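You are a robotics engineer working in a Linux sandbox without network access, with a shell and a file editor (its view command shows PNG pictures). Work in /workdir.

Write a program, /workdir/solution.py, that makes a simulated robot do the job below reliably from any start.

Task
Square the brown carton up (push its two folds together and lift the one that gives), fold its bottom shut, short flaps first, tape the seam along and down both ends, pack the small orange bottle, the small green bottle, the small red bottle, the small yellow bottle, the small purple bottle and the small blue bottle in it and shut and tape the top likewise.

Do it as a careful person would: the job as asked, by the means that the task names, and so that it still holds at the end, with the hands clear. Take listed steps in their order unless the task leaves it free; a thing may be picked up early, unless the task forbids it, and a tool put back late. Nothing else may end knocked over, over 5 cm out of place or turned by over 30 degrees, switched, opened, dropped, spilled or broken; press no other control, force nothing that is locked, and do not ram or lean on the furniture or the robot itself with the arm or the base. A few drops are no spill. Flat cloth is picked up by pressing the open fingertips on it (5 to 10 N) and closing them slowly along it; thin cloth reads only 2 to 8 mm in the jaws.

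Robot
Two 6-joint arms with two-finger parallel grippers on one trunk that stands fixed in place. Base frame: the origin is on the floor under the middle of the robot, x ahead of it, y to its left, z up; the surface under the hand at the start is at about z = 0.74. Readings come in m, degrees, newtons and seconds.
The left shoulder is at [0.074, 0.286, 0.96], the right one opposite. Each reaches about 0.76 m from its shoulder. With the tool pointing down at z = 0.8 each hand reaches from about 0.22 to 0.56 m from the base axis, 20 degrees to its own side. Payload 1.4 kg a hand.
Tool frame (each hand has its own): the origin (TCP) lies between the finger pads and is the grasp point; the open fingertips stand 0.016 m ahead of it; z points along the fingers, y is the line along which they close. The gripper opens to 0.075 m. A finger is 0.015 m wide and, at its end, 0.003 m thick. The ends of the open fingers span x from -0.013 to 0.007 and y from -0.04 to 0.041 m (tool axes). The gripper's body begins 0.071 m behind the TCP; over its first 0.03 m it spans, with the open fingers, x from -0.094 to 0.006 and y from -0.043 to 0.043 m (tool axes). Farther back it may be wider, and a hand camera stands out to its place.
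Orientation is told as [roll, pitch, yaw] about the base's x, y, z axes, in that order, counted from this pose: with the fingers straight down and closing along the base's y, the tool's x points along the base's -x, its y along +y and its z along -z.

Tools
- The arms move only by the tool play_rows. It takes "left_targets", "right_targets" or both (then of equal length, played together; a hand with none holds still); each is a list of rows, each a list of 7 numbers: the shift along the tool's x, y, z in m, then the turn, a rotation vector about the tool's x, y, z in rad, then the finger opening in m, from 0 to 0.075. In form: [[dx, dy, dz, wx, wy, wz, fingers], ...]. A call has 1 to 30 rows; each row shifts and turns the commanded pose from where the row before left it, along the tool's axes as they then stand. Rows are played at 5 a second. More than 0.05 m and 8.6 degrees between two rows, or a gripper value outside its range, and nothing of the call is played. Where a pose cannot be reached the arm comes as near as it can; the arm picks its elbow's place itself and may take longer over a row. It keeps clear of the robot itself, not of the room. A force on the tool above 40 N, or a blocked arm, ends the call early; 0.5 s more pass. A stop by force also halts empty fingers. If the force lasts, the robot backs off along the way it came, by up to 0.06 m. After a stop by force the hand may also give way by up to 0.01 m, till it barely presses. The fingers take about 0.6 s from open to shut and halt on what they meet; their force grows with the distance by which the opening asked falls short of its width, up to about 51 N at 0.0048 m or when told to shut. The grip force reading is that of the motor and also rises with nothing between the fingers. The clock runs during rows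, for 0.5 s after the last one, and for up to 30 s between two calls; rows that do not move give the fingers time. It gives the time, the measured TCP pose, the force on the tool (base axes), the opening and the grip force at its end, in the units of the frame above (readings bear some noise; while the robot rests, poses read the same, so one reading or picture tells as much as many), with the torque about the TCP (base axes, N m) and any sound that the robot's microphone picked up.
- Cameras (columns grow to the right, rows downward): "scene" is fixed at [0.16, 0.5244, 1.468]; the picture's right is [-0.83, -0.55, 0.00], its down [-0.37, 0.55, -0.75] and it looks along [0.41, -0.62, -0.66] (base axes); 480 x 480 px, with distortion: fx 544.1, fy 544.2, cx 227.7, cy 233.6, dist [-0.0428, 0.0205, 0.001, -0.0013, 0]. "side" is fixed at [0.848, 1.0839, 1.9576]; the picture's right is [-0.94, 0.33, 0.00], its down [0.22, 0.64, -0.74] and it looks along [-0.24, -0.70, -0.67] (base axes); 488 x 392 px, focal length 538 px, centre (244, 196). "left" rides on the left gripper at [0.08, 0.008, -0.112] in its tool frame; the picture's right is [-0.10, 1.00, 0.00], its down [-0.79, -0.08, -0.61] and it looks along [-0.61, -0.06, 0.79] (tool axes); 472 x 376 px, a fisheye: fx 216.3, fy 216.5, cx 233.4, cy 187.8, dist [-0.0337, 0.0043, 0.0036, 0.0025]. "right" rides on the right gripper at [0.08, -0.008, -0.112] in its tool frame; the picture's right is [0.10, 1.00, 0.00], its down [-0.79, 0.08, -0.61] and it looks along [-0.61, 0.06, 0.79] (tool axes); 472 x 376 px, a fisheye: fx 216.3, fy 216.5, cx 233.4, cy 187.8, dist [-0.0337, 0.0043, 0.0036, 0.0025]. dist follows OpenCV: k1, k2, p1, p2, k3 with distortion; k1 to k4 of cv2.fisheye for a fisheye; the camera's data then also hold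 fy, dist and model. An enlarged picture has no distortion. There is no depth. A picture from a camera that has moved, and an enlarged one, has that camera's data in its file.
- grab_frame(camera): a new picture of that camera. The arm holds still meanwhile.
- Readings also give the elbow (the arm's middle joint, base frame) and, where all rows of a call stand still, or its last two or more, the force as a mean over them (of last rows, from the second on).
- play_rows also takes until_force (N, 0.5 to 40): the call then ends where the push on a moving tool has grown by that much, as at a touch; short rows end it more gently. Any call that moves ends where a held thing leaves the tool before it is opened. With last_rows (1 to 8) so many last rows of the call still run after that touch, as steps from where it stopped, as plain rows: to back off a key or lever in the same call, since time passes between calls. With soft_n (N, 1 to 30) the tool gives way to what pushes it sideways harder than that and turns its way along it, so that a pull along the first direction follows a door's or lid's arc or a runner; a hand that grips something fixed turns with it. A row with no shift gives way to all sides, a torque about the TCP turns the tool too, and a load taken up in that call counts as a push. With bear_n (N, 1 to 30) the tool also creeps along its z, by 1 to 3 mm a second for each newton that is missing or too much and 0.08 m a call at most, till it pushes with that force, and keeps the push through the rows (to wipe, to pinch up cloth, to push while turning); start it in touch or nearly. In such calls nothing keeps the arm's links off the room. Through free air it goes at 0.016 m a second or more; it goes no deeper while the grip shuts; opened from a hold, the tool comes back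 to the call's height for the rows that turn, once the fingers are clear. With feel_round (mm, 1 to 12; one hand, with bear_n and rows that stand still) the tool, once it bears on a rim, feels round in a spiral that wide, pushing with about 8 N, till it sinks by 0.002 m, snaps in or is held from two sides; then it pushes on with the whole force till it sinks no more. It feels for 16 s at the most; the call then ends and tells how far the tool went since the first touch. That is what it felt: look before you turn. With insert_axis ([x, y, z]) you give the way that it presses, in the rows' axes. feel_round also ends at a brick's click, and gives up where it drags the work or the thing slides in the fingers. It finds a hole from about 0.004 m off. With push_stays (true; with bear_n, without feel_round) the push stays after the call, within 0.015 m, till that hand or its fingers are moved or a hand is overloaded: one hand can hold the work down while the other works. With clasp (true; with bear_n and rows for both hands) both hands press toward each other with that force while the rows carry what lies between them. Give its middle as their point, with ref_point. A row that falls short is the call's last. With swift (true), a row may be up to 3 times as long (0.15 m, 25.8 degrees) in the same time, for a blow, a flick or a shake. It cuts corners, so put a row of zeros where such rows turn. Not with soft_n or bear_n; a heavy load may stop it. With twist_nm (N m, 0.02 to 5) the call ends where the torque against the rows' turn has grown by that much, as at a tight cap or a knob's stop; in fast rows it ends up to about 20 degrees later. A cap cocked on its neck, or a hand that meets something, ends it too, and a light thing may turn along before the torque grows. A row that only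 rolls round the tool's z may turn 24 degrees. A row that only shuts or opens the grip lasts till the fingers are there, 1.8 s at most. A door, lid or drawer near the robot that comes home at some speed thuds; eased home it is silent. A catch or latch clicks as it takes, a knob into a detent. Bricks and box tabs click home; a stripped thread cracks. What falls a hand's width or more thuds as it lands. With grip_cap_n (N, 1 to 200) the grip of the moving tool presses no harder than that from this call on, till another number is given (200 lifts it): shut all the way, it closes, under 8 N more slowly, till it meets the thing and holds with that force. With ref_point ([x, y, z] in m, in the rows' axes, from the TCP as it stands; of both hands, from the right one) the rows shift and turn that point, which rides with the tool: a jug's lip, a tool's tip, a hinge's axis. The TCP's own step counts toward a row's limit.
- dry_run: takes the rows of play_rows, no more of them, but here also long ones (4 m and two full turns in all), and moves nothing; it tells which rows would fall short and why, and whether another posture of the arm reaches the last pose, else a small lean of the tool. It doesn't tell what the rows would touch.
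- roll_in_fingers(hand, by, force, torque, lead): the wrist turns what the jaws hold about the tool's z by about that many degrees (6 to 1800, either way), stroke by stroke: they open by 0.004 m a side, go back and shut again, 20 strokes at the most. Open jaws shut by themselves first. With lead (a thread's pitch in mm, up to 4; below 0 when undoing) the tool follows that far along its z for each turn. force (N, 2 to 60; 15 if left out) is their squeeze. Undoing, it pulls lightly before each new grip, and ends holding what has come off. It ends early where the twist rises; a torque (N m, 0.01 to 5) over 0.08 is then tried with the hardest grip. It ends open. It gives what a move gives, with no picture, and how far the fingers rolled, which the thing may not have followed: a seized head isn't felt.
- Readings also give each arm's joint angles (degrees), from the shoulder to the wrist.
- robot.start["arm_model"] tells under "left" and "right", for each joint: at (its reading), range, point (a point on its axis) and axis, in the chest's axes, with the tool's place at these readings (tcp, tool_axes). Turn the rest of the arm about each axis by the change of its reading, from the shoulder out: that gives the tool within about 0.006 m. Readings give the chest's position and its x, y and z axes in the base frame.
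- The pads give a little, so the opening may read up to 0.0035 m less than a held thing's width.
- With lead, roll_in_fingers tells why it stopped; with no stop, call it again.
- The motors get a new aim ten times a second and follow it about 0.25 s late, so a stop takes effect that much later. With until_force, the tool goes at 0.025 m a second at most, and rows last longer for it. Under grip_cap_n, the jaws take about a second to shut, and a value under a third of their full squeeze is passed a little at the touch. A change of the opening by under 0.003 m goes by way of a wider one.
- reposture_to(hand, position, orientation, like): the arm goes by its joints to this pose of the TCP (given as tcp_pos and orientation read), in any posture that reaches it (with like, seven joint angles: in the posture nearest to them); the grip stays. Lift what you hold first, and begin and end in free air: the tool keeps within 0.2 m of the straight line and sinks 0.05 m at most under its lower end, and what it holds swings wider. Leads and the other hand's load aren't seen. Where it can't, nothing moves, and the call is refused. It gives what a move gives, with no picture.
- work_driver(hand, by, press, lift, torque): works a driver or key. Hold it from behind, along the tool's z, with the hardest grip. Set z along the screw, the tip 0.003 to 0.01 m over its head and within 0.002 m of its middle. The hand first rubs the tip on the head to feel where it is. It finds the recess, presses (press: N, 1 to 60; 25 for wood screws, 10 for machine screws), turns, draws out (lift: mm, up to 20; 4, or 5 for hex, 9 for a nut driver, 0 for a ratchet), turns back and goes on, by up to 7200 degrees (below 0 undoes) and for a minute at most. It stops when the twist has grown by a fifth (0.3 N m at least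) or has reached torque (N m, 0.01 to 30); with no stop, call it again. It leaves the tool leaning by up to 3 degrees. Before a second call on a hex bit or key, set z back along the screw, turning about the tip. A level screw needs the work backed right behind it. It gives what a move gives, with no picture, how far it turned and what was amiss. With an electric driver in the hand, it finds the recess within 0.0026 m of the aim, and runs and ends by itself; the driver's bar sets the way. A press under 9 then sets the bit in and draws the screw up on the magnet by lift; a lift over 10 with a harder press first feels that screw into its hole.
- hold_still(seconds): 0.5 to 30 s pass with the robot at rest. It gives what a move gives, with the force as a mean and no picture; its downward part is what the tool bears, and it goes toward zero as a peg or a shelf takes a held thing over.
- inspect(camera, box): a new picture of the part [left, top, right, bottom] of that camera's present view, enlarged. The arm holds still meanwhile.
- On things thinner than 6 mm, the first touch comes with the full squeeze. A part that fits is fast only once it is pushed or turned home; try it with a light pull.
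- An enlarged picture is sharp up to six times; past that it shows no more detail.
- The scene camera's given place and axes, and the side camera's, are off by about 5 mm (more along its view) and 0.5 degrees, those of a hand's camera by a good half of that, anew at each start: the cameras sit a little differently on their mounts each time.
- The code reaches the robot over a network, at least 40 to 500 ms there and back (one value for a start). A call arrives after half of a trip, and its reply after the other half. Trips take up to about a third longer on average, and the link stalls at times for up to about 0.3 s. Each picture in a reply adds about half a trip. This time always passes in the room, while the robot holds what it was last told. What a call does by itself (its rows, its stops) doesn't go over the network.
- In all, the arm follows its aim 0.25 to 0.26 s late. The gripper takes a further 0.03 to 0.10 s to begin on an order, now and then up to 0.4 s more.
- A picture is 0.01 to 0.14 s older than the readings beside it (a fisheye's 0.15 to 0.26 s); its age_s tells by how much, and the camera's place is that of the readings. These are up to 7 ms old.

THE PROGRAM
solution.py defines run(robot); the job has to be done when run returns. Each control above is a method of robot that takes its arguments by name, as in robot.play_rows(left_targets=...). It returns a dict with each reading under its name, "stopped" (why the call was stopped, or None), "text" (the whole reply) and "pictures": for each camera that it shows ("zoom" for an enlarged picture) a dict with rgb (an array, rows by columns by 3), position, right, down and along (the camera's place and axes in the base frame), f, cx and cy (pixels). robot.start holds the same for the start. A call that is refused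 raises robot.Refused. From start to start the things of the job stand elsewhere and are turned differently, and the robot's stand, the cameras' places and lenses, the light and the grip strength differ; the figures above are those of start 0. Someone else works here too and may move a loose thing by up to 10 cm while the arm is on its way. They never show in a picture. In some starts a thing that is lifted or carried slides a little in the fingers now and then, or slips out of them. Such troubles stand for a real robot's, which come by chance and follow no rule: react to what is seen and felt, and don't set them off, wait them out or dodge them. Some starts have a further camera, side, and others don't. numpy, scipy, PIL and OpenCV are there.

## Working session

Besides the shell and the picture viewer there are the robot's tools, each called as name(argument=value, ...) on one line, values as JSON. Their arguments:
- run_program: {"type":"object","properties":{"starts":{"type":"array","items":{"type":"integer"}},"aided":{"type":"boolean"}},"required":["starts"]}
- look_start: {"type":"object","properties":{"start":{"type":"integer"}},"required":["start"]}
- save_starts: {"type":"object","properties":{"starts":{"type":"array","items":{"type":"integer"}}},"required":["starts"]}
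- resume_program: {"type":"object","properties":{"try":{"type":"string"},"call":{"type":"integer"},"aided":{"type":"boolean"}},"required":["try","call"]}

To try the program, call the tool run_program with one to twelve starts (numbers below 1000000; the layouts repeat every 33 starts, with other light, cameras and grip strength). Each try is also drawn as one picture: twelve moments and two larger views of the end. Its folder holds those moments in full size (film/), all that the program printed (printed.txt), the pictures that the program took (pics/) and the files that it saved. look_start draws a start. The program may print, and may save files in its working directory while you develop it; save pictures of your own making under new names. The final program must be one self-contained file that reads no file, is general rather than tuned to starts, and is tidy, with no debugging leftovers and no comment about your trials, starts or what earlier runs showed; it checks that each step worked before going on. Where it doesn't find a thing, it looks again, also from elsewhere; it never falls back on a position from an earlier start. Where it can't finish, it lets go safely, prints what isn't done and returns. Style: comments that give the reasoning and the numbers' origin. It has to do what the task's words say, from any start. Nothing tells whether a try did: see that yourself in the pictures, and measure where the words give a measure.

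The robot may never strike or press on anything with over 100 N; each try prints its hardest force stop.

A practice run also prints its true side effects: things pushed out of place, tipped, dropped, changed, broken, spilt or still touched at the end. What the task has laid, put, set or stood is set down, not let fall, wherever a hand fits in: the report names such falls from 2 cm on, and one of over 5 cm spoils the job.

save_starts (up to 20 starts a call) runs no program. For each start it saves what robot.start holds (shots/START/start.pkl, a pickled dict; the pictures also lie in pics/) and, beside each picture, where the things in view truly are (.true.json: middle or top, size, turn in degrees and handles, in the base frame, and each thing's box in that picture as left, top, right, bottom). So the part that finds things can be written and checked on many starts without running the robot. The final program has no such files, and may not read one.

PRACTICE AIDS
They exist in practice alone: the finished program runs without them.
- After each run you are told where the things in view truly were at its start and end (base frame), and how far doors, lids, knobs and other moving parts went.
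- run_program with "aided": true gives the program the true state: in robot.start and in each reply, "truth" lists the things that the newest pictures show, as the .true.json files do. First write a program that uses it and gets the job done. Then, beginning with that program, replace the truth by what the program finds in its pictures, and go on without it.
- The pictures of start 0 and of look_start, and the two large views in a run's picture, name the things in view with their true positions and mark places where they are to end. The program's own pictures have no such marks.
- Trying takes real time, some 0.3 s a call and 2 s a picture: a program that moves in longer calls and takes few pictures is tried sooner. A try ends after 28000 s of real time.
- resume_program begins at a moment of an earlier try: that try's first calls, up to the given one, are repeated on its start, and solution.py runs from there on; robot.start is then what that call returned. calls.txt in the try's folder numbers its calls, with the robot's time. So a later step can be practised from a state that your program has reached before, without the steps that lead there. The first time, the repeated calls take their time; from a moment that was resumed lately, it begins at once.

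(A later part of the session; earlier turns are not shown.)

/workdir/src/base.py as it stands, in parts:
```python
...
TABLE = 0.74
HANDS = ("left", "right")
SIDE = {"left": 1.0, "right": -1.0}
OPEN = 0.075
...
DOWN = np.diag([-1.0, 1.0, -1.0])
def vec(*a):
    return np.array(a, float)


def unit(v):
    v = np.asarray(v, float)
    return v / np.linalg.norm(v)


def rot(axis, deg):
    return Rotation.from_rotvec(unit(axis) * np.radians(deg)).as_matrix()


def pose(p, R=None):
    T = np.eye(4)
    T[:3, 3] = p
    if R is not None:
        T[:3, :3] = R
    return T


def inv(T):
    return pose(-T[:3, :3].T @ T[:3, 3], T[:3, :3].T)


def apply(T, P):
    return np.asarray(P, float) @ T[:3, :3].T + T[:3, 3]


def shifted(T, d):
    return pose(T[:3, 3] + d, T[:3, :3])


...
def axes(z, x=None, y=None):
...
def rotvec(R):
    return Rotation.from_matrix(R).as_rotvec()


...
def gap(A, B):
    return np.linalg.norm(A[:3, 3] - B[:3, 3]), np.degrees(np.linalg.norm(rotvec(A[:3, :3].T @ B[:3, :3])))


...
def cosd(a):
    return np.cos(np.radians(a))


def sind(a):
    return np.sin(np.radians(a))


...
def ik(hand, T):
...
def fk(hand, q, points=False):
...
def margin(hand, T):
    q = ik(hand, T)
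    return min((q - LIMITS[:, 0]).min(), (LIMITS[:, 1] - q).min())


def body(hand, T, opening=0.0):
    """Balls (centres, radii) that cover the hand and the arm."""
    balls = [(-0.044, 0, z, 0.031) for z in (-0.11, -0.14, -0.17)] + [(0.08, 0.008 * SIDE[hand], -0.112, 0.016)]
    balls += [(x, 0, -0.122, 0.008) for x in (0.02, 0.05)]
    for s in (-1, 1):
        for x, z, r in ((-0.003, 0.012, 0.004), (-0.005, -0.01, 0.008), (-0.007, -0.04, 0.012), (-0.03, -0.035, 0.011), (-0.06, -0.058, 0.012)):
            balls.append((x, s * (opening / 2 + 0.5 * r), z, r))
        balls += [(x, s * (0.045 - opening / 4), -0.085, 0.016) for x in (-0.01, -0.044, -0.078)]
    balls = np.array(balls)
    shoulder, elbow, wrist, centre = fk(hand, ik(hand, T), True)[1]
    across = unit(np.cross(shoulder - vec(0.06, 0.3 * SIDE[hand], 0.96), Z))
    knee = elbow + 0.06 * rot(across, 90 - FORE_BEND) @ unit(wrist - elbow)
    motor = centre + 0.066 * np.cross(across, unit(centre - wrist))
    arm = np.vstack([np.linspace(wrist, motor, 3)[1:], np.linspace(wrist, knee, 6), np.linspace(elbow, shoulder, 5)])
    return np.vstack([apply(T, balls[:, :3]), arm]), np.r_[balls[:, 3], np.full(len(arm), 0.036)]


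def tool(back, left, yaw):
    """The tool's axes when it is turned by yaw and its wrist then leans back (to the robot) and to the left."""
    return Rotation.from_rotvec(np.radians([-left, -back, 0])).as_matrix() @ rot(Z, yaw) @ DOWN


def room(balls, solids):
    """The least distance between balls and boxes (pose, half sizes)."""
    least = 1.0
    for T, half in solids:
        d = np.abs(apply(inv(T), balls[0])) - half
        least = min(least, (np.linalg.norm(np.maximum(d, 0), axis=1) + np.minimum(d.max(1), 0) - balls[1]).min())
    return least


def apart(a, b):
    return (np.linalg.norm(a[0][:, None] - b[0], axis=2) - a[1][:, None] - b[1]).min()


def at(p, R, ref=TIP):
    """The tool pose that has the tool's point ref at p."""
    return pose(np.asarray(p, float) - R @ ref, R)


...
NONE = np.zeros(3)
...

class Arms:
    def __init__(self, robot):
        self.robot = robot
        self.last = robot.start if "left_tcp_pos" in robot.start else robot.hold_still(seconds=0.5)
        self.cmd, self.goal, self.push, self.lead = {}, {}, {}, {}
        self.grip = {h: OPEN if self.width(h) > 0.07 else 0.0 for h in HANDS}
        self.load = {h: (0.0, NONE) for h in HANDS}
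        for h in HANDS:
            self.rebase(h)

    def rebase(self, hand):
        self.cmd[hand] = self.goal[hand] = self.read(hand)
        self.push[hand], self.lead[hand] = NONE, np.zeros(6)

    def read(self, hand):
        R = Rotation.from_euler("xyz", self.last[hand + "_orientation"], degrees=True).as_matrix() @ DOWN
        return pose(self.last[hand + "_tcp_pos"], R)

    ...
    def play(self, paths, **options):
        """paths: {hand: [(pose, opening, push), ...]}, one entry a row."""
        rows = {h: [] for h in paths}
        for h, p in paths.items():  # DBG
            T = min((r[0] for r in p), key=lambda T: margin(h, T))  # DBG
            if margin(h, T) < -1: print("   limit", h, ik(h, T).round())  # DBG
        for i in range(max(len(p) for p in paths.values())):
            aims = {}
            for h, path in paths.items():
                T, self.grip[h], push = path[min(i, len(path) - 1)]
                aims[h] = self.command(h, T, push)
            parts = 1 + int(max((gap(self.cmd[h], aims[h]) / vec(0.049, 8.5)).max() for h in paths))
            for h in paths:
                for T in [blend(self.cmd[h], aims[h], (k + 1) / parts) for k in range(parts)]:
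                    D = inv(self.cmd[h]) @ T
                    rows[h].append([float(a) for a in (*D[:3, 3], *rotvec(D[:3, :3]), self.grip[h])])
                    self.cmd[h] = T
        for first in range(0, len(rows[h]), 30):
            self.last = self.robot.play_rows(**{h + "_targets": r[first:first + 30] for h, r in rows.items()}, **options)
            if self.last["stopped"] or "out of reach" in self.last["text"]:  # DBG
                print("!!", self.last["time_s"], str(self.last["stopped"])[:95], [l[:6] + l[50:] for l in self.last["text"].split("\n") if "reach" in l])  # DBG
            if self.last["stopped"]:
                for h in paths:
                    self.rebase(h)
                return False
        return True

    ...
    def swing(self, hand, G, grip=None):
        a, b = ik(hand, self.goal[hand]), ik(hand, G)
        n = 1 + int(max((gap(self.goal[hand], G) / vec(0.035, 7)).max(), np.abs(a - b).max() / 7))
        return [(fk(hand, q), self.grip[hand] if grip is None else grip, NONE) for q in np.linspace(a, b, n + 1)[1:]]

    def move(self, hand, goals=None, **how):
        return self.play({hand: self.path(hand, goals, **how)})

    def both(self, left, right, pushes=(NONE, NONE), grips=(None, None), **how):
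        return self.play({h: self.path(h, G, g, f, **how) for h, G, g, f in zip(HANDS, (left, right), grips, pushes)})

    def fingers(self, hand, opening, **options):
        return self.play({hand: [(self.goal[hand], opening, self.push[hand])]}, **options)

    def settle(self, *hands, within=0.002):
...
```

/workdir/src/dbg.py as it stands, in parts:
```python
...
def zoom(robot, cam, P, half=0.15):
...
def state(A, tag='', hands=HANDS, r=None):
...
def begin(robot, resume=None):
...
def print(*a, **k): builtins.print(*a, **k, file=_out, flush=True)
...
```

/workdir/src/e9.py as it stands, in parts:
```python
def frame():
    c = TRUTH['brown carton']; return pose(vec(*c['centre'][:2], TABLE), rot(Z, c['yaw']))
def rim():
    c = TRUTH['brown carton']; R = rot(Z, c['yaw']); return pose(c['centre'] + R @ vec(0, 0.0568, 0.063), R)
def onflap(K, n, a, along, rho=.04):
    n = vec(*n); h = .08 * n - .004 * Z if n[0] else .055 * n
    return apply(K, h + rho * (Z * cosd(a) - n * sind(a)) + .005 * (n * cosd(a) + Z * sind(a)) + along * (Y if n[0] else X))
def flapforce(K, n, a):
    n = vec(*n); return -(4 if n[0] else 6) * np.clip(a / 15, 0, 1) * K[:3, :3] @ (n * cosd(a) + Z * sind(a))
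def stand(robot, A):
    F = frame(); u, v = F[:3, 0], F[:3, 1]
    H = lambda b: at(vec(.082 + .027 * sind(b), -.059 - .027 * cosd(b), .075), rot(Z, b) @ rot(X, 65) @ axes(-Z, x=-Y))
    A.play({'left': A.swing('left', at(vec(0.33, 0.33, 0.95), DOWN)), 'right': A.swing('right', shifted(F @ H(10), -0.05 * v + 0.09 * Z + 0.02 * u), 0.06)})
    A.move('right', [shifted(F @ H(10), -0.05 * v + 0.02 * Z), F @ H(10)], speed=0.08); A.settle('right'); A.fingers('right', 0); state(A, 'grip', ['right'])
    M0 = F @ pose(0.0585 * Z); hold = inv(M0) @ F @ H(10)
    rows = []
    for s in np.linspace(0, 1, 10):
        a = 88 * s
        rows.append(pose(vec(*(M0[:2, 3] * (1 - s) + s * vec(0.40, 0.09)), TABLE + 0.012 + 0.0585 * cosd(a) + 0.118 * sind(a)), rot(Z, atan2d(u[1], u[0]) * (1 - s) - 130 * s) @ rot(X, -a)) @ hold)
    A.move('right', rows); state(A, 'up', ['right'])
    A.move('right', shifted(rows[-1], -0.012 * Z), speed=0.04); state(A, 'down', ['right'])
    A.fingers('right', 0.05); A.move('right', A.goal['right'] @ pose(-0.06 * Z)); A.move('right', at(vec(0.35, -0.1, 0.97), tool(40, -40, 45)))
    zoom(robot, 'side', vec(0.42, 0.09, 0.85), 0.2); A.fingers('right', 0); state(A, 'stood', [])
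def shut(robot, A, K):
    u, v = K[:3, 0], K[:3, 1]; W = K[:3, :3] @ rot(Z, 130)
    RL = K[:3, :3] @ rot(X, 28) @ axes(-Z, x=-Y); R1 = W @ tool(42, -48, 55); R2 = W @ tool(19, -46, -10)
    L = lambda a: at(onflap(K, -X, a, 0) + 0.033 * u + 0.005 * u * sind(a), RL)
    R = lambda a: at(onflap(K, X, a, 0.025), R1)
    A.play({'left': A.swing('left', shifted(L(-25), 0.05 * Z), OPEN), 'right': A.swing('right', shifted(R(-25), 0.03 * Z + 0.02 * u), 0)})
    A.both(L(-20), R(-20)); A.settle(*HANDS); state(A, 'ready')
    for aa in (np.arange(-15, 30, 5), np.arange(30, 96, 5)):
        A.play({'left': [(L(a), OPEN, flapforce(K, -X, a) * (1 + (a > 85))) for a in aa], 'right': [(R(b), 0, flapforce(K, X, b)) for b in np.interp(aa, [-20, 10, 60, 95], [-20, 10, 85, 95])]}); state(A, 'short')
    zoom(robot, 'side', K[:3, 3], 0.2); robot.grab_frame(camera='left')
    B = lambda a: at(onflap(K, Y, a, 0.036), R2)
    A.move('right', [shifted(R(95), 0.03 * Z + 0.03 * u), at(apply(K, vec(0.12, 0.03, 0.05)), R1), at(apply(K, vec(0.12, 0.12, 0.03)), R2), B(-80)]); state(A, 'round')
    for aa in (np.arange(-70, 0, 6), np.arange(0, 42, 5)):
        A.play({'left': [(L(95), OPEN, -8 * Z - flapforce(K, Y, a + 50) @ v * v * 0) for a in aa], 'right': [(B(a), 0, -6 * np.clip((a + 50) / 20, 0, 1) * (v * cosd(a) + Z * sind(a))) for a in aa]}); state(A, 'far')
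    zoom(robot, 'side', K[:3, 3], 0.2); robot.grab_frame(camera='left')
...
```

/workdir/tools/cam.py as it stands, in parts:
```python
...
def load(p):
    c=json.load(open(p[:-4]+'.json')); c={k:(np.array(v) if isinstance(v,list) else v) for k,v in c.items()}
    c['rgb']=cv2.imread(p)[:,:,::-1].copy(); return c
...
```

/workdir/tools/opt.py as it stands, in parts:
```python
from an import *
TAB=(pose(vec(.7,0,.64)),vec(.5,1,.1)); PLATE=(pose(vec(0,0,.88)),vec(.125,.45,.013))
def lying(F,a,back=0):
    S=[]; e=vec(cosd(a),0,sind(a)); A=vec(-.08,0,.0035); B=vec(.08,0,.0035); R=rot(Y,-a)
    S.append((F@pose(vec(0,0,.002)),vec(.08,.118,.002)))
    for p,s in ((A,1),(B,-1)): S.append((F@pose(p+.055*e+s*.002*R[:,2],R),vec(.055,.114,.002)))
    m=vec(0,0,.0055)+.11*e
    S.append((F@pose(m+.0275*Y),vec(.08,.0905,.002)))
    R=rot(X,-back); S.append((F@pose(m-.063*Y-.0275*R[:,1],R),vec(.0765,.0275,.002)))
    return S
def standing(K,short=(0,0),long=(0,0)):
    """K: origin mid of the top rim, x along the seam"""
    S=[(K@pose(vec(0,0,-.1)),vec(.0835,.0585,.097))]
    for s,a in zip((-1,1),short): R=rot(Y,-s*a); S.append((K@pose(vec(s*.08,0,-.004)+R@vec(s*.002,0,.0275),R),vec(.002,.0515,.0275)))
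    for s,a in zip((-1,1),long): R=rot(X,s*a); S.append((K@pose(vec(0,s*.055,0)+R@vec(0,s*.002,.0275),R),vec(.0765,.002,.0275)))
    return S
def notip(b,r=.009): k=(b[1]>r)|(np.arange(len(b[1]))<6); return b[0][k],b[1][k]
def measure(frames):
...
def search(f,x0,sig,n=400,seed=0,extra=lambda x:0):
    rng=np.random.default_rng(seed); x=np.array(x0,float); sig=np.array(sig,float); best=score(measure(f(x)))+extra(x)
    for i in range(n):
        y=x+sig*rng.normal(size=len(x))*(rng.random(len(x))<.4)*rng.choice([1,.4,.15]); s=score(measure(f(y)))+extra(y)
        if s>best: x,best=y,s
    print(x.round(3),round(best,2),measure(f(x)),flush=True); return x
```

View /workdir/v/a.png

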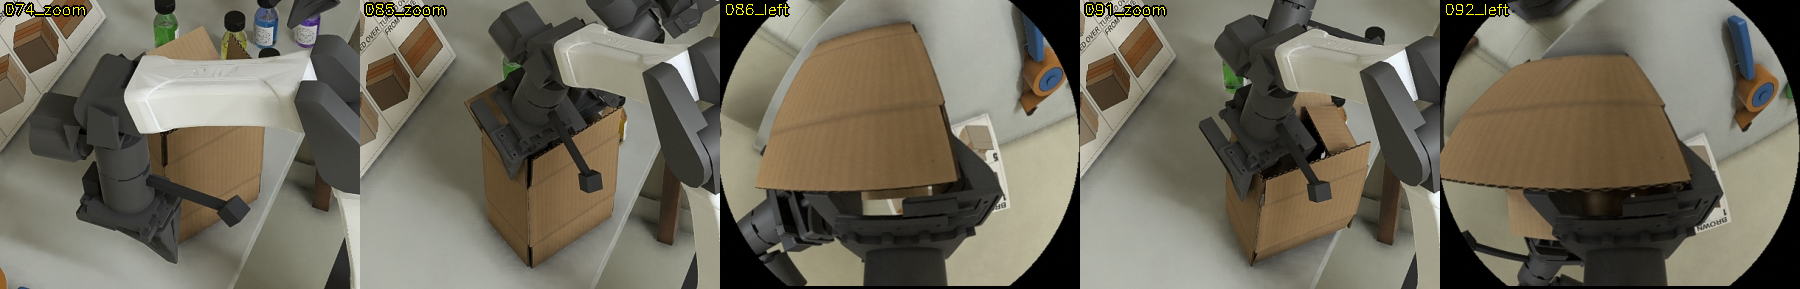

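```bash
cd /workdir
python3 - <<'E'
s=open('/workdir/src/base.py').read()
s=s.replace('''    def move(self, hand''','''    def travel(self, hand, G, grip=None):
        """Goes to G through free air, by the shortest of a few detours that keeps clear of the things and the other arm."""
        other = HANDS[hand == "left"]
        arm, S = body(other, self.cmd[other], self.grip[other]), self.goal[hand]
        opening = self.grip[hand] if grip is None else grip

        def free(T):
            balls = body(hand, T, opening)
            return min(room(balls, self.solids + FIXED), apart(balls, arm) - 0.005, margin(hand, T) / 200)

        def leg(P, Q):
            a, b = ik(hand, P), ik(hand, Q)
            n = 1 + int(max((gap(P, Q) / vec(0.03, 7)).max(), np.abs(a - b).max() / 7))
            return [fk(hand, q) for q in np.linspace(a, b, n + 1)[1:]]

        def detours(T):
            home = unit(vec(0.2, 0.3 * SIDE[hand], T[2, 3]) - T[:3, 3])
            ways = (NONE, -0.05 * T[:3, 2], 0.06 * Z, -0.1 * T[:3, 2], 0.12 * Z + 0.03 * home, 0.06 * Z + 0.1 * home, 0.18 * Z + 0.12 * home)
            return [shifted(T, d) for d in ways if margin(hand, shifted(T, d)) > 2 or d is NONE]

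        def length(P, Q):
            return gap(S, P)[0] + gap(P, Q)[0] + gap(Q, G)[0]

        # Close to the two ends no more room is asked for than they have themselves.
        ends, best = [(T, free(T) - 0.004) for T in (S, G)], None
        for P, Q in sorted(((P, Q) for P in detours(S) for Q in detours(G)), key=lambda via: length(*via)):
            way = [T for a, b in ((S, P), (P, Q), (Q, G)) if gap(a, b)[0] > 0 or b is Q for T in leg(a, b)]
            lack = max(min(0.02, *(f + 0.3 * gap(T, E)[0] for E, f in ends)) - free(T) for T in way)
            if best is None or lack < best[0] - 0.002:
                best = lack, way
            if lack <= 0:
                break
        if best[0] > 0.002: print("   tight travel", hand, round(best[0] * 1000), [round(f * 1000) for _, f in ends])  # DBG
        return self.play({hand: [(T, opening, NONE) for T in best[1]]})

    def move(self, hand''')
s=s.replace("        self.load = {h:","        self.solids = []\n        self.load = {h:")
s=s.replace("def room(balls","# The table, and the plate that the arms stand on.\nFIXED = [(pose(vec(0.7, 0, TABLE - 0.1)), vec(0.5, 1, 0.1)), (pose(vec(0, 0, 0.88)), vec(0.135, 0.45, 0.02))]\n\n\ndef room(balls")
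open('/workdir/src/base.py','w').write(s)
o=open('/workdir/tools/opt.py').read()
open('/workdir/src/geo.py','w').write('\n'+o[o.index('def lying'):o.index('def notip')])
s=open('/workdir/src/e9.py').read()
s=s.replace('''    A.play({'left': A.swing('left', at(vec(0.33, 0.33, 0.95), DOWN)), 'right': A.swing('right', shifted(F @ H(10), -0.05 * v + 0.09 * Z + 0.02 * u), 0.06)})
    A.move('right', [shifted(F @ H(10), -0.05 * v + 0.02 * Z), F @ H(10)], speed=0.08)''','''    A.solids = lying(F, 90, 53); A.travel('left', at(vec(0.3, 0.42, 0.95), DOWN))
    R = tool(20, -20, 45); D = lambda a: at(apply(F, vec(0.02, -0.063 - 0.04 * cosd(a) + 0.004 * sind(a), 0.116 + 0.04 * sind(a) + 0.004 * cosd(a))), R)
    A.travel('right', shifted(D(70), 0.02 * Z), 0)
    A.play({'right': [(D(a), 0, -4 * np.clip((50 - a) / 25, 0, 1) * Z) for a in range(64, -22, -7)]}); state(A, 'flat', ['right'])
    A.move('right', D(30)); state(A, 'flat', [])
    A.solids = lying(F, 90, 0); F = frame()
    A.travel('right', shifted(F @ H(10), -0.05 * v + 0.02 * Z), 0.06)
    A.move('right', F @ H(10), speed=0.08)''')
i=s.index("    L = lambda a"); j=s.index("def run")
s=s[:i]+'''    L = lambda a, rho=0.042: at(onflap(K, -X, a, 0, rho) + 0.04 * u - 0.002 * u * sind(a), RL)
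    R = lambda a: at(onflap(K, X, a, 0.022, 0.036), R1)
    A.solids = standing(K)
    A.travel('left', shifted(L(0, 0.02), -0.012 * u + 0.055 * Z), OPEN); A.travel('right', shifted(R(0), 0.02 * u), 0)
    A.move('left', shifted(L(0, 0.02), -0.012 * u)); A.both(L(0, 0.02), shifted(R(0), 0.003 * u)); A.settle(*HANDS); state(A, 'ready')
    for aa in (np.arange(0, 45, 5), np.arange(45, 96, 5)):
        A.play({'left': [(L(0, 0.02), OPEN, -(flapforce(K, X, a) @ u) * u * 0.7) for a in aa], 'right': [(R(a), 0, flapforce(K, X, a)) for a in aa]}); state(A, 'short1')
    A.move('left', [shifted(L(0, 0.025), -0.008 * u), shifted(L(0), -0.008 * u)]); A.settle('left')
    for aa in (np.arange(0, 45, 5), np.arange(45, 96, 5)):
        A.play({'left': [(L(a), OPEN, flapforce(K, -X, a)) for a in aa], 'right': [(R(95), 0, -5 * Z - (flapforce(K, -X, a) @ u) * u * 0.5) for a in aa]}); state(A, 'short2')
    zoom(robot, 'side', K[:3, 3], 0.2); robot.grab_frame(camera='right')
    B = lambda a: at(onflap(K, Y, a, 0.036), R2)
    A.both(None, [shifted(R(95), 0.02 * Z), at(apply(K, vec(0.11, 0.03, 0.04)), R1)], (-7 * Z, NONE))
    A.solids = standing(K, (90, 90)); A.travel('right', shifted(B(0), 0.015 * v)); A.settle('right'); state(A, 'round')
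    aa = np.arange(0, 46, 5)
    A.play({'left': [(L(95), OPEN, -7 * Z - flapforce(K, Y, a) @ v * v * 0.5) for a in aa], 'right': [(B(a), 0, flapforce(K, Y, a)) for a in aa]}); state(A, 'far')
    zoom(robot, 'side', K[:3, 3], 0.2); robot.grab_frame(camera='right')
    A.move('right', push=-8 * Z - 2 * v); A.move('left', L(95) @ pose(-0.09 * Z), speed=0.08); state(A, 'out')
    A.play({'right': [(B(a), 0, -7 * Z) for a in range(50, 96, 8)]}); state(A, 'far90')
    N = lambda a: at(onflap(K, -Y, a, -0.025), K[:3, :3] @ rot(Y, -25) @ rot(X, 30) @ axes(-Z, x=-Y))
    A.solids = standing(K, (90, 90), (0, 90)); A.travel('left', shifted(N(0), -0.015 * v), 0); A.settle('left')
    for aa in (np.arange(0, 45, 5), np.arange(45, 96, 5)):
        A.play({'left': [(N(a), 0, flapforce(K, -Y, a)) for a in aa], 'right': [(B(92), 0, -14 * Z - (flapforce(K, -Y, a) @ v) * v * 0.5) for a in aa]}); state(A, 'near')
    zoom(robot, 'side', K[:3, 3], 0.2); robot.hold_still(seconds=5)
    A.both([N(70), N(45), shifted(N(30), 0.03 * Z)], [B(70), B(45), shifted(B(30), 0.03 * Z)], speed=0.05); state(A, 'free')
    A.travel('left', at(vec(0.3, 0.42, 0.95), DOWN)); zoom(robot, 'side', K[:3, 3], 0.2); A.fingers('left', OPEN); state(A, 'end', [])
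'''+s[j:]
s=s.replace("-(4 if n[0] else 6)","-(3.5 if n[0] else 5.5)")
open('/workdir/src/e9.py','w').write(s)
E
tools/mk base.py dbg.py geo.py e9.py; time python3 tools/mock.py 26
```

```text
   call 71: arms 0 mm apart
mock 26 ok 78 s 85 calls
real	0m1.306s
user	0m1.290s
sys	0m0.108s
```

```bash
cd /workdir; sed -i "s/onflap(K, -X, a, 0, rho)/onflap(K, -X, a, -0.004, rho)/; s/onflap(K, X, a, 0.022, 0.036)/onflap(K, X, a, 0.028, 0.034)/" src/e9.py; tools/mk base.py dbg.py geo.py e9.py; python3 tools/mock.py 26
```

```text
   call 71: arms 3 mm apart
mock 26 ok 78 s 85 calls
```

resume_program(try="022_start26", call=43, aided=true)

```text
start 26: the program ran to its end; ended at 157 s after 58 calls; force stops 0; side effects: order carton right bottom is still touched; order carton back top is still touched; picture: runs/024_start26/film.png
truly, at the start (base frame, m): brown carton middle [0.453, 0.131, 0.742], turned -90.0 degrees; small orange bottle middle [0.37, -0.137, 0.793], turned -54.0 degrees; brown carton inside top [0.397, 0.131, 0.798], turned -90.0 degrees; small green bottle middle [0.567, -0.192, 0.793], turned -57.0 degrees; small red bottle middle [0.482, -0.103, 0.793], turned -4.0 degrees; small yellow bottle middle [0.449, -0.196, 0.793], turned 25.0 degrees; small purple bottle middle [0.359, -0.297, 0.793], turned -174.0 degrees; small blue bottle middle [0.421, -0.268, 0.793], turned 178.0 degrees; brown carton back bottom flap middle [0.363, 0.021, 0.749], turned to 0.0 degrees (shut 90.0, open 0.0); brown carton front bottom flap middle [0.363, 0.131, 0.742], turned to 0.0 degrees (shut 90.0, open 0.0); brown carton left bottom flap middle [0.366, 0.156, 0.748], turned to 0.0 degrees (shut 90.0, open 0.0); brown carton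 back wall middle [0.454, 0.021, 0.749], turned to 178.0 degrees (shut 90.0, open 0.0); brown carton left wall middle [0.453, 0.156, 0.748], turned to 2.0 degrees (shut 90.0, open 0.0); brown carton back top flap middle [0.545, 0.022, 0.749], turned to 0.0 degrees (shut 90.0, open 0.0); brown carton left top flap middle [0.54, 0.157, 0.748], turned to 0.0 degrees (shut 90.0, open 0.0); brown carton front top flap middle [0.544, 0.131, 0.742], turned to 0.0 degrees (shut 90.0, open 0.0)
truly, at the end (base frame, m): brown carton middle [0.323, 0.084, 0.743], turned -148.0 degrees; small orange bottle middle [0.37, -0.137, 0.793], turned -54.0 degrees; brown carton inside top [0.289, 0.132, 0.798], turned -148.0 degrees; small green bottle middle [0.567, -0.192, 0.793], turned -57.0 degrees; small red bottle middle [0.483, -0.102, 0.793], turned -4.0 degrees; small yellow bottle middle [0.449, -0.196, 0.793], turned 25.0 degrees; small purple bottle middle [0.359, -0.297, 0.793], turned -174.0 degrees; small blue bottle middle [0.421, -0.268, 0.793], turned 178.0 degrees; brown carton left top flap middle [0.418, 0.043, 0.803], turned to 1.4 degrees (shut 90.0, open 0.0); brown carton left wall middle [0.372, 0.117, 0.8], turned to 69.0 degrees (shut 90.0, open 0.0); brown carton front top flap middle [0.371, 0.007, 0.747], turned to 1.4 degrees (shut 90.0, open 0.0); brown carton back top flap middle [0.331, -0.014, 0.85], turned to 0.9 degrees (shut 90.0, open 0.0); brown carton back wall middle [0.283, 0.063, 0.848], turned to 111.0 degrees (shut 90.0, open 0.0); brown carton right top flap middle [0.28, -0.043, 0.793], turned to 0.8 degrees (shut 90.0, open 0.0); brown carton left bottom flap middle [0.326, 0.191, 0.797], turned to 1.3 degrees (shut 90.0, open 0.0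); brown carton right wall middle [0.234, 0.031, 0.791], turned to 69.0 degrees (shut 90.0, open 0.0)
truly, parts that move: brown carton back bottom flap turns from 90 (shut) to 0 (open) degrees: 0 at the start, -53.2 to 0 on the way, -42.4 at the end; brown carton front bottom flap turns from 90 (shut) to 0 (open) degrees: 0 at the start, 0 to 5.3 on the way, 1.2 at the end; brown carton left bottom flap turns from 90 (shut) to 0 (open) degrees: 0 at the start, 0 to 1.4 on the way, 1.3 at the end; brown carton back wall turns from 90 (shut) to 0 (open) degrees: 178 at the start, 77.3 to 178 on the way, 111 at the end; brown carton left wall turns from 90 (shut) to 0 (open) degrees: 2 at the start, 2 to 101.7 on the way, 69 at the end; brown carton back top flap turns from 90 (shut) to 0 (open) degrees: 0 at the start, -0.4 to 5.8 on the way, 0.9 at the end; brown carton left top flap turns from 90 (shut) to 0 (open) degrees: 0 at the start, -0.8 to 2.8 on the way, 1.4 at the end; brown carton front top flap turns from 90 (shut) to 0 (open) degrees: 0 at the start, 0 to 6.6 on the way, 1.4 at the end
```

```bash
cd /workdir; cat $(tools/last 1)/out.txt; tools/show 6 3 440
```

```text
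flat #46 | r e(14 14 20; 4 -3 0) F(0.6 0.7 8.6) w0.0 | C [0.462, 0.119, 0.742] y-106 t0 bB-42 W102 rB-9
flat #47 | C [0.456, 0.118, 0.742] y-108 t0 bB-42 W91 rB-9
   tight travel right 4 [17, 10]
!! 84.8 None ["right arm can: row 10 (row 10: the arm would meet the robot's body; short by 0.01 m and 6.0 degrees)"]
!! 85.7 None ["right arm can: row 1 (row 1: the arm would meet the robot's body; short by 0.015 m and 2.0 degrees)"]
!! 86.6 None ["right arm can: row 1 (row 1: the arm would meet the robot's body; short by 0.009 m and 3.0 degrees)"]
grip #53 | r e(-6 33 61; -5 16 12) F(0.2 0.9 8.2) w0.0 | C [0.427, 0.116, 0.742] y-121 t0 bB-40 W89 rB-9
!! 92.1 None ['right arm can: row 8 (row 8: joint 4 at its end (1 is at the shoulder); short by 0.001 m and 3.0 degrees)']
up #54 | r e(16 94 -29; -23 -41 43) F(-1.7 -1.8 -1.5) w0.0 | C [0.443, 0.122, 0.742] y-119 t0 bB-42 W70 rB-8
down #55 | r e(26 84 -40; -25 -38 42) F(-0.1 -1.8 -0.5) w0.0 | C [0.443, 0.122, 0.742] y-119 t0 bB-42 W70 rB-8
!! 95.5 None ['right arm can: row 1 (row 1: joint 4 at its end (1 is at the shoulder); short by 0.021 m and 1.0 degrees)']
stood #61 | C [0.443, 0.122, 0.742] y-119 t0 bB-42 W70 rB-8
ready #68 | l e(19 31 3; 3 -3 5) F(4.0 8.3 -2.3) w74.1 | r e(79 124 -2; -25 -35 41) F(-3.2 -8.1 4.3) w0.0 | C [0.448, 0.129, 0.746] y-118 t4 W50 fT4
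!! 112.6 None ['right arm can: row 1 (row 1: the arm would meet the other arm; short by 0.012 m and 2.0 degrees)']
short1 #69 | l e(18 31 3; 3 -3 5) F(3.7 9.4 -1.2) w74.1 | r e(65 101 1; -25 -35 41) F(-7.2 -9.7 2.1) w0.0 | C [0.448, 0.129, 0.745] y-118 t3 W49 fT3
!! 113.8 None ['right arm can: row 2 (row 2: the arm would meet the other arm; short by 0.004 m and 0.0 degrees)']
short1 #70 | l e(18 32 3; 3 -3 5) F(6.0 8.7 -1.3) w74.0 | r e(57 86 28; -25 -34 41) F(-9.3 -10.9 2.2) w0.0 | C [0.448, 0.129, 0.745] y-118 t3 W49 fT3
!! 115.9 None ['left hrm can: row 1 (row 1: the arm would meet the other arm; short by 0.012 m and 2.0 degrees)']
!! 119.1 None ['left hrm can: row 3 (row 3: the arm would meet the other arm; short by 0.004 m and 1.0 degrees)']
short2 #75 | l e(29 62 -10; 4 -2 8) F(7.1 9.4 -0.6) w74.1 | r e(60 90 30; -26 -35 41) F(-6.7 -9.6 3.4) w0.0 | C [0.448, 0.129, 0.744] y-118 t2 bT2 W51
!! 120.1 None ['left hrm can: row 1 (row 1: the arm would meet the other arm; short by 0.003 m and 0.0 degrees)']
short2 #76 | l e(37 78 24; 4 -2 8) F(6.8 8.9 -0.9) w74.1 | r e(60 90 30; -26 -35 41) F(-7.1 -9.7 3.2) w0.0 | C [0.448, 0.129, 0.744] y-118 t2 bT2 W51
!! 121.8 None ['left hrm can: row 2 (row 2: the arm would meet the other arm; short by 0.008 m and 2.0 degrees)', 'right arm can: row 2 (row 2: the arm would meet the other arm; short by 0.016 m and 2.0 degrees)']
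!! 122.9 None ['right arm can: row 1 (row 1: the arm would meet the other arm; short by 0.033 m and 2.0 degrees)']
!! 123.8 None ['right arm can: row 1 (row 1: the arm would meet the other arm; short by 0.009 m and 4.0 degrees)']
round #83 | l e(26 74 16; 5 -0 7) F(4.9 8.6 -0.5) w74.1 | r e(-0 97 -24; -21 -98 82) F(-0.6 -7.1 1.2) w0.0 | C [0.441, 0.127, 0.743] y-118 t1 bT2 W45 lT2
!! 127.5 None ['left hrm can: row 4 (row 4: the arm would meet the other arm; short by 0.006 m and 1.0 degrees)']
far #84 | l e(37 77 20; 5 -3 8) F(6.7 8.3 -4.1) w74.1 | r e(56 81 -15; -22 -105 81) F(-10.1 -10.6 5.8) w0.0 | C [0.441, 0.126, 0.744] y-118 t2 bT2 W50
!! 129.3 None ['right arm can: row 2 (row 2: the arm would meet the other arm; short by 0.009 m and 1.0 degrees)']
!! 130.4 None ['left hrm can: row 1 (row 1: the arm would meet the other arm; short by 0.022 m and 1.0 degrees)']
out #88 | l e(82 61 -56; 5 -4 10) F(10.5 8.8 -3.8) w74.0 | r e(64 86 -13; -22 -105 79) F(-10.5 -11.0 4.4) w0.0 | C [0.441, 0.126, 0.743] y-118 t2 bT3 W52
!! 131.9 None ['right arm can: row 3 (row 3: the arm would meet the other arm; short by 0.019 m and 2.0 degrees)']
far90 #89 | l e(83 64 -55; 5 -5 10) F(10.4 9.5 -3.6) w73.9 | r e(78 84 14; -20 -106 79) F(-11.5 -12.8 5.3) w0.0 | C [0.441, 0.126, 0.743] y-118 t1 bT4 W53
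near #94 | l e(78 11 -48; 0 -6 3) F(-1.7 1.0 0.7) w0.0 | r e(147 90 18; -33 -106 69) F(-1.3 -0.3 0.8) w0.0 | C [0.433, 0.118, 0.742] y-115 t0 W70
near #95 | l e(59 21 -58; 2 -1 3) F(1.2 0.9 4.5) w0.0 | r e(141 91 10; -31 -106 69) F(2.6 1.1 0.8) w0.0 | C [0.429, 0.117, 0.743] y-115 t1 bT6 W69 lT3
free #98 | l e(63 10 -44; -1 -2 2) F(1.3 0.6 -0.7) w0.0 | r e(-41 19 -57; -22 -103 89) F(3.5 0.2 0.3) w0.0 | C [0.323, 0.085, 0.743] y-148 t3 W69
end #101 | C [0.323, 0.084, 0.743] y-148 t3 W69
```

View /workdir/v/a.png

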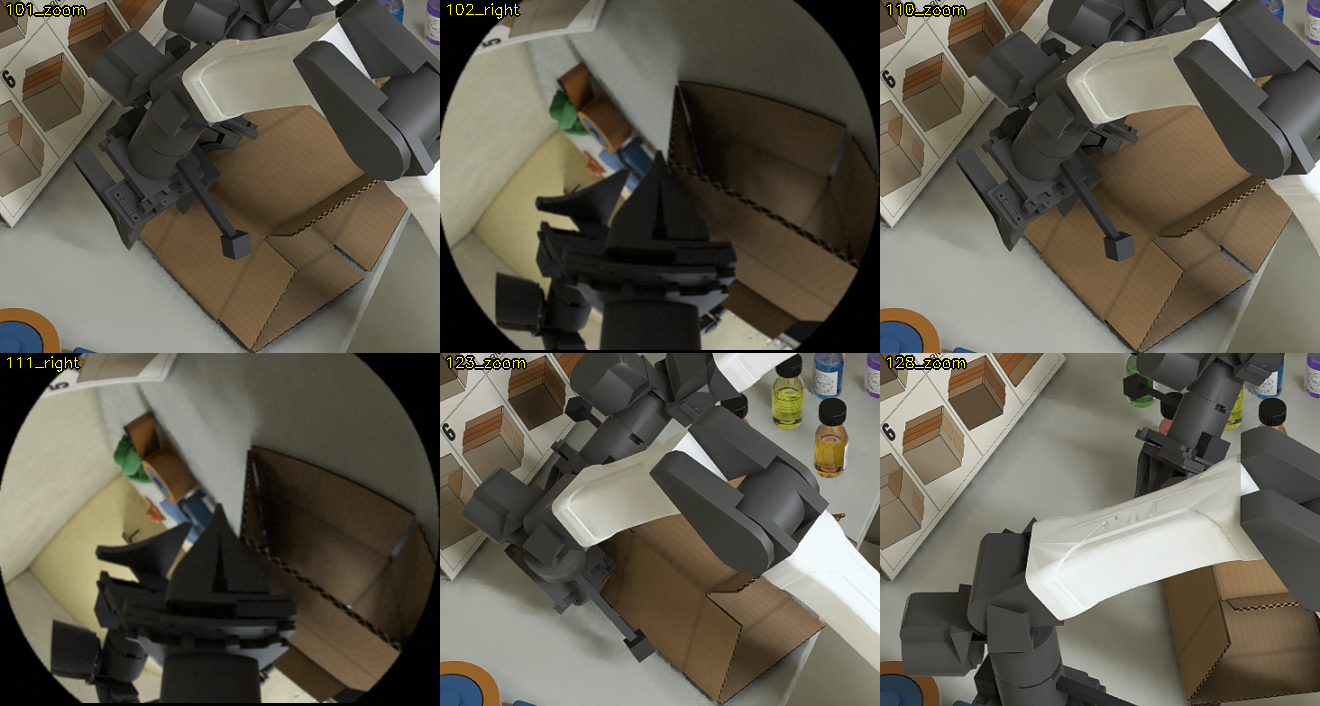

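```bash
cd /workdir
python3 - <<'E'
s=open('/workdir/src/base.py').read()
s=s.replace('''            if self.last["stopped"]:
                for h in paths:
                    self.rebase(h)
                return False
        return True''','''                for h in paths:
                    self.rebase(h)
                raise Trouble("an arm was stopped")''').replace('in self.last["text"]:  # DBG','in self.last["text"]:')
s=s.replace("class Arms:",'class Trouble(Exception):\n    """A step did not work."""\n\n\nclass Arms:')
open('/workdir/src/base.py','w').write(s)
E
cat > src/e10.py <<'E'

def run(robot):
    robot, A = begin(robot)
    A.travel('right', at(vec(0.3, -0.35, 0.95), DOWN)); A.travel('left', at(vec(0.4, 0.2, 0.95), tool(30, 10, -20)))
    rng = np.random.default_rng(0); out = []
    def probe(G):
        rows = []; S = A.cmd['left']
        for q in np.linspace(ik('left', S), ik('left', G), 7)[1:]:
            T = fk('left', q); D = inv(S) @ T; S = T; rows.append([float(a) for a in (*D[:3, 3], *rotvec(D[:3, :3]), 0.0)])
        out.append((G, A.cmd['right'], robot.dry_run(left_targets=rows)['text']))
    while len(out) < 150:
        G = at(rng.uniform([0.2, -0.05, 0.74], [0.45, 0.4, 0.9]), tool(rng.uniform(0, 70), rng.uniform(-20, 45), rng.uniform(-130, 70)))
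        if margin('left', G) > 3 and -0.01 < room(body('left', G), FIXED[1:]) < 0.07: probe(G)
    A.travel('left', at(vec(0.35, 0.35, 0.95), tool(30, 10, -20))); A.travel('right', at(vec(0.42, 0.05, 0.92), tool(25, -25, 45)), 0)
    while len(out) < 300:
        G = at(rng.uniform([0.3, 0.0, 0.85], [0.5, 0.2, 0.98]), tool(rng.uniform(0, 50), rng.uniform(0, 45), rng.uniform(-130, 70)))
        if margin('left', G) > 3 and -0.02 < apart(body('left', G), body('right', A.cmd['right'])) < 0.04: probe(G)
    pickle.dump(out, open('probe.pkl', 'wb'))
E
tools/mk base.py dbg.py geo.py e10.py; python3 tools/mock.py 26
```

```text
mock 26 ok 10 s 304 calls
```

run_program(starts=[26])

```text
start 26: the program ran to its end; ended at 76 s after 304 calls; force stops 0; side effects: none; picture: runs/025_start26/film.png
truly, at the start (base frame, m): brown carton middle [0.453, 0.131, 0.742], turned -90.0 degrees; small orange bottle middle [0.37, -0.137, 0.793], turned -54.0 degrees; brown carton inside top [0.397, 0.131, 0.798], turned -90.0 degrees; small green bottle middle [0.567, -0.192, 0.793], turned -57.0 degrees; small red bottle middle [0.482, -0.103, 0.793], turned -4.0 degrees; small yellow bottle middle [0.449, -0.196, 0.793], turned 25.0 degrees; small purple bottle middle [0.359, -0.297, 0.793], turned -174.0 degrees; small blue bottle middle [0.421, -0.268, 0.793], turned 178.0 degrees; brown carton back bottom flap middle [0.363, 0.021, 0.749], turned to 0.0 degrees (shut 90.0, open 0.0); brown carton front bottom flap middle [0.363, 0.131, 0.742], turned to 0.0 degrees (shut 90.0, open 0.0); brown carton left bottom flap middle [0.366, 0.156, 0.748], turned to 0.0 degrees (shut 90.0, open 0.0); brown carton back wall middle [0.454, 0.021, 0.749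], turned to 178.0 degrees (shut 90.0, open 0.0); brown carton left wall middle [0.453, 0.156, 0.748], turned to 2.0 degrees (shut 90.0, open 0.0); brown carton back top flap middle [0.545, 0.022, 0.749], turned to 0.0 degrees (shut 90.0, open 0.0); brown carton left top flap middle [0.54, 0.157, 0.748], turned to 0.0 degrees (shut 90.0, open 0.0); brown carton front top flap middle [0.544, 0.131, 0.742], turned to 0.0 degrees (shut 90.0, open 0.0)
truly, at the end (base frame, m): brown carton middle [0.453, 0.131, 0.742], turned -90.0 degrees; small orange bottle middle [0.37, -0.137, 0.793], turned -54.0 degrees; brown carton inside top [0.397, 0.131, 0.798], turned -90.0 degrees; small green bottle middle [0.567, -0.192, 0.793], turned -57.0 degrees; small red bottle middle [0.482, -0.103, 0.793], turned -4.0 degrees; small yellow bottle middle [0.449, -0.196, 0.793], turned 25.0 degrees; small purple bottle middle [0.359, -0.297, 0.793], turned -174.0 degrees; small blue bottle middle [0.421, -0.268, 0.793], turned 178.0 degrees; brown carton back wall middle [0.454, 0.021, 0.749], turned to 178.0 degrees (shut 90.0, open 0.0); brown carton back bottom flap middle [0.363, 0.021, 0.749], turned to 0.0 degrees (shut 90.0, open 0.0); brown carton right wall middle [0.454, -0.004, 0.744], turned to 2.0 degrees (shut 90.0, open 0.0); brown carton right bottom flap middle [0.367, -0.004, 0.744], turned to -0.0 degrees (shut 90.0, open 0.0); brown carton front bottom flap middle [0.363, 0.131, 0.742], turned to 0.0 degrees (shut 90.0, open 0.0); brown carton back top flap middle [0.545, 0.022, 0.749], turned to 0.0 degrees (shut 90.0, open 0.0); brown carton left wall middle [0.453, 0.156, 0.748], turned to 2.0 degrees (shut 90.0, open 0.0); brown carton left bottom flap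 middle [0.366, 0.156, 0.748], turned to 0.0 degrees (shut 90.0, open 0.0)
truly, parts that move: brown carton back bottom flap turns from 90 (shut) to 0 (open) degrees: 0 at the start, 0 to 0 on the way, 0 at the end; brown carton front bottom flap turns from 90 (shut) to 0 (open) degrees: 0 at the start, 0 to 0 on the way, 0 at the end; brown carton left bottom flap turns from 90 (shut) to 0 (open) degrees: 0 at the start, 0 to 0 on the way, 0 at the end; brown carton back wall turns from 90 (shut) to 0 (open) degrees: 178 at the start, 178 to 178 on the way, 178 at the end; brown carton left wall turns from 90 (shut) to 0 (open) degrees: 2 at the start, 2 to 2 on the way, 2 at the end; brown carton back top flap turns from 90 (shut) to 0 (open) degrees: 0 at the start, 0 to 0 on the way, 0 at the end; brown carton left top flap turns from 90 (shut) to 0 (open) degrees: 0 at the start, 0 to 0 on the way, 0 at the end; brown carton front top flap turns from 90 (shut) to 0 (open) degrees: 0 at the start, 0 to 0 on the way, 0 at the end
```

```bash
cd /workdir/tools; cat > t2.py <<'E'
from an import *
O=pickle.load(open(glob.glob('/workdir/runs/025*/probe.pkl')[0],'rb'))
print([t for _,_,t in O if 'meet' in t][0][:300])
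r=[]
for G,R,t in O[:150]:
    b=body('left',G); d=[room((b[0][i:i+1],b[1][i:i+1]),FIXED[1:]) for i in range(len(b[1]))]; i=np.argmin(d)
    r.append((int(d[i]*1000),'meet' in t,int(i),b[0][i].round(2),ik('left',G).round()))
r.sort(key=lambda a:a[0]); print(' '.join('%d%s'%(a[0],'X' if a[1] else '') for a in r))
for a in [a for a in r if a[1]][-12:]: print(a)
r=sorted((int(1000*apart(body('left',G),body('right',R))),'meet' in t) for G,R,t in O[150:]); print(' '.join('%d%s'%(a[0],'X' if a[1] else '') for a in r))
E
python3 t2.py
```

```text
left hand would fall short: row 6 (row 6: the arm would meet the robot's body; short by 0.022 m and 3.0 degrees; no clear posture reaches the last pose from here; it does with the tool turned by [-10.0, 9.0, -6.0] degrees about the base axes)
-6X -3X -3X -1X -1X -1 1 6X 8 10 10 11X 13X 13 13 16X 20 20 21 21 23 23 23X 23 23 23 23 23X 23 23 23 23 23 23 23 23 23 23 23 23 23 23 23 23 23 23 23 23 23 23 23 23 23 23 23 23 23 23 23 23 23 23 23 23 23 23 23 23 23 23 23 23 23 23 23 23 23 23 23 23 23 23 23 23 23 23 23 23 23 23 23 23 23 23 23 23 23 23 23 23 23 23 23 23 23 23 23 23 23 23 23 23 23 23 23 23 23 23 23 23 23 23 23 23 23 23 23 23 23 23 23 23 23 23 23 23 23 23 23 23X 23 23 23 23 23 23 23 23 23 23
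(-6, True, 2, array([0.16, 0.09, 0.88]), array([ 64.,  29., 147.,  -1., 132., -40.]))
(-3, True, 13, array([0.13, 0.  , 0.91]), array([ 66.,   6., 141.,  -1.,  88., -59.]))
(-3, True, 11, array([0.15, 0.17, 0.91]), array([ 52., -31., 164.,  10.,  94., -33.]))
(-1, True, 3, array([0.1 , 0.27, 0.91]), array([ 21., -38., 160.,  33., 111.,  19.]))
(-1, True, 5, array([0.12, 0.05, 0.85]), array([ 63.,  16., 140.,  30., 122., 101.]))
(6, True, 13, array([0.16, 0.03, 0.86]), array([ 57.,  16., 142.,   7.,  84., -35.]))
(11, True, 3, array([0.16, 0.35, 0.85]), array([-19.,  11., 152.,   4.,  90.,  -2.]))
(13, True, 3, array([0.16, 0.34, 0.85]), array([ 21.,   2., 165.,  -2.,  88., -33.]))
(16, True, 11, array([0.15, 0.2 , 0.93]), array([ 44., -28., 154.,  39., 112.,  -7.]))
(23, True, 34, array([0.08, 0.29, 0.96]), array([ 21.,  19., 147.,  -3.,  71.,  23.]))
(23, True, 34, array([0.07, 0.28, 0.96]), array([ 59.,  25., 135.,  -3., 124.,  57.]))
(23, True, 34, array([0.08, 0.31, 0.96]), array([-22., -35., 172.,   2.,  47., -56.]))
-19 -19X -19X -19X -19X -19X -18 -18 -18X -18X -18X -18X -17X -17X -16 -16X -16X -16X -15 -15 -15X -14 -14 -13 -13 -12 -12X -12X -11 -11 -11X -11X -10 -10 -10 -10 -10X -9 -9 -9 -9 -9X -9X -8 -8 -8 -8 -8 -8 -8X -7 -7 -7 -7 -7 -7 -7 -6 -5 -5 -5 -5 -4 -4 -4 -3 -3 -3 -2 -2 -2 -1 -1 0 0 0 0 0X 0X 0X 2 3 3X 4 4 5 5 5X 6 6 7 7 7 7 9 9 9 9 10 10 10X 12 13 14 14 14 14 15 17 18 18 18 18 19 19 19 20 20 21 21 21 21 22 23 25 25 25 26 26 26X 27 28 29 29 30 31 31 32 32 32 33 35 35 35 37 37 37 37 39 39
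```

```bash
cd /workdir/tools
python3 - <<'E'
s=open('/workdir/src/base.py').read()
s=s.replace("(pose(vec(0, 0, 0.88)), vec(0.135, 0.45, 0.02))]","(pose(vec(0, 0, 0.88)), vec(0.145, 0.45, 0.03))]").replace("np.linspace(elbow, shoulder, 5)]","np.linspace(elbow, shoulder, 5)[:3]]")
open('/workdir/src/base.py','w').write(s)
s=open('opt.py').read().replace("PLATE=(pose(vec(0,0,.88)),vec(.125,.45,.013))","PLATE=(pose(vec(0,0,.88)),vec(.16,.45,.035))"); open('opt.py','w').write(s)
E
cat > t.py <<'E'
from opt import *
def onflap(K,n,a,along,rho=.04):
    n=vec(*n); h=.08*n-.004*Z if n[0] else .055*n
    return apply(K,h+rho*(Z*cosd(a)-n*sind(a))+.005*(n*cosd(a)+Z*sind(a))+along*(Y if n[0] else X))
def KS(yaw): return [pose(vec(x,y,.74+h),rot(Z,yaw)) for x,y,h in ((.40,.02,.13),(.40,.13,.181),(.47,.02,.181),(.47,.13,.181))]
def fa(p):
    fr=[]
    for K in KS(yaw):
        RR=K[:3,:3]@rot(X,p[0])@axes(-Z,x=-Y); u=K[:3,0]
        R=lambda a,rho=.042:at(onflap(K,X,a,p[1],rho)-.038*u,RR)
        for a in (0,45,92):
            fr.append((at(onflap(K,-X,a,p[2],.034),tool(*p[3:6])),0,R(0,.03),.075,standing(K,(a,0))))
            fr.append((at(onflap(K,-X,92,p[2],.034),tool(*p[3:6])),0,R(a),.075,standing(K,(92,a))))
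        for b in (0,40):
            fr.append((at(onflap(K,-Y,b,p[6]),tool(*p[7:10])),0,R(92),.075,standing(K,(a,a),(b,0))))
    return fr
for yaw in (-70,-90,-110,-130):
    search(fa,[22,.005,-.02,25,45,-45,-.04,40,35,-60],[6,.006,.006,8,8,20,.008,8,8,20],n=220,extra=lambda p:-max(0,abs(p[2])-.03)*100-max(0,abs(p[6])-.05)*100)
E
python3 t.py
```

```text
[ 34.528  -0.011  -0.019  26.803  52.056 -32.825  -0.05   36.267  61.683 -85.51 ] -0.14 {'lj': (12.1, 6), 'lc': (14.7, 6), 'rj': (14.9, 27), 'rc': (2.2, 7), 'aa': (1.3, 31)}
[ 37.506  -0.037  -0.011  18.037  37.372 -30.88   -0.05    4.876  68.128 -83.527] -0.43 {'lj': (19.7, 31), 'lc': (14.1, 6), 'rj': (13.3, 29), 'rc': (-2.9, 30), 'aa': (-3.4, 30)}
[ 73.16   -0.011  -0.006  13.477  56.834 -73.865  -0.032   9.762  33.529 -56.857] -0.85 {'lj': (29.9, 30), 'lc': (7.7, 29), 'rj': (-3.8, 15), 'rc': (-8.1, 30), 'aa': (-7.5, 31)}
[  59.324    0.089   -0.027   35.375   33.241 -113.884   -0.033   34.307   44.985   18.454] -17.22 {'lj': (19.8, 24), 'lc': (-12.9, 1), 'rj': (-206.7, 31), 'rc': (-60.9, 31), 'aa': (-30.6, 0)}
```

```bash
cd /workdir; python3 - <<'E'
s=open('/workdir/src/e9.py').read()
i=s.index("def run")
s=s[:i]+'''def straighten(robot, A, K):
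    H = lambda a, rho=0.028: K @ pose(vec(0.035, 0.055, 0), rot(X, a)) @ at(vec(0, 0.002, rho), rot(Y, 42) @ axes(-Z, x=X))
    A.solids = standing(K, (0, 0), (0, -53)); A.travel('right', H(-45) @ pose(-0.05 * Z), 0.06)
    A.move('right', H(-45), speed=0.08); A.settle('right'); A.fingers('right', 0); state(A, 'g', ['right'])
    A.move('right', [H(a) for a in range(-38, 16, 7)], push=-3 * Z); state(A, 'straight', ['right'])
    A.move('right', H(0)); A.fingers('right', 0.05); A.move('right', H(0) @ pose(-0.06 * Z)); robot.grab_frame(camera='side'); A.fingers('right', 0); state(A, 'off', [])
def run(robot):
    robot, A = begin(robot, (23, 56))
    try:
        straighten(robot, A, rim())
        shut(robot, A, rim())
    except Trouble: zoom(robot, 'side', vec(0.42, 0.09, 0.9), 0.2)
'''
open('/workdir/src/e9.py','w').write(s)
E
tools/mk base.py dbg.py geo.py e9.py; python3 tools/mock.py 26
```

```text
   call 79: arms 1 mm apart
mock 26 ok 63 s 93 calls
```

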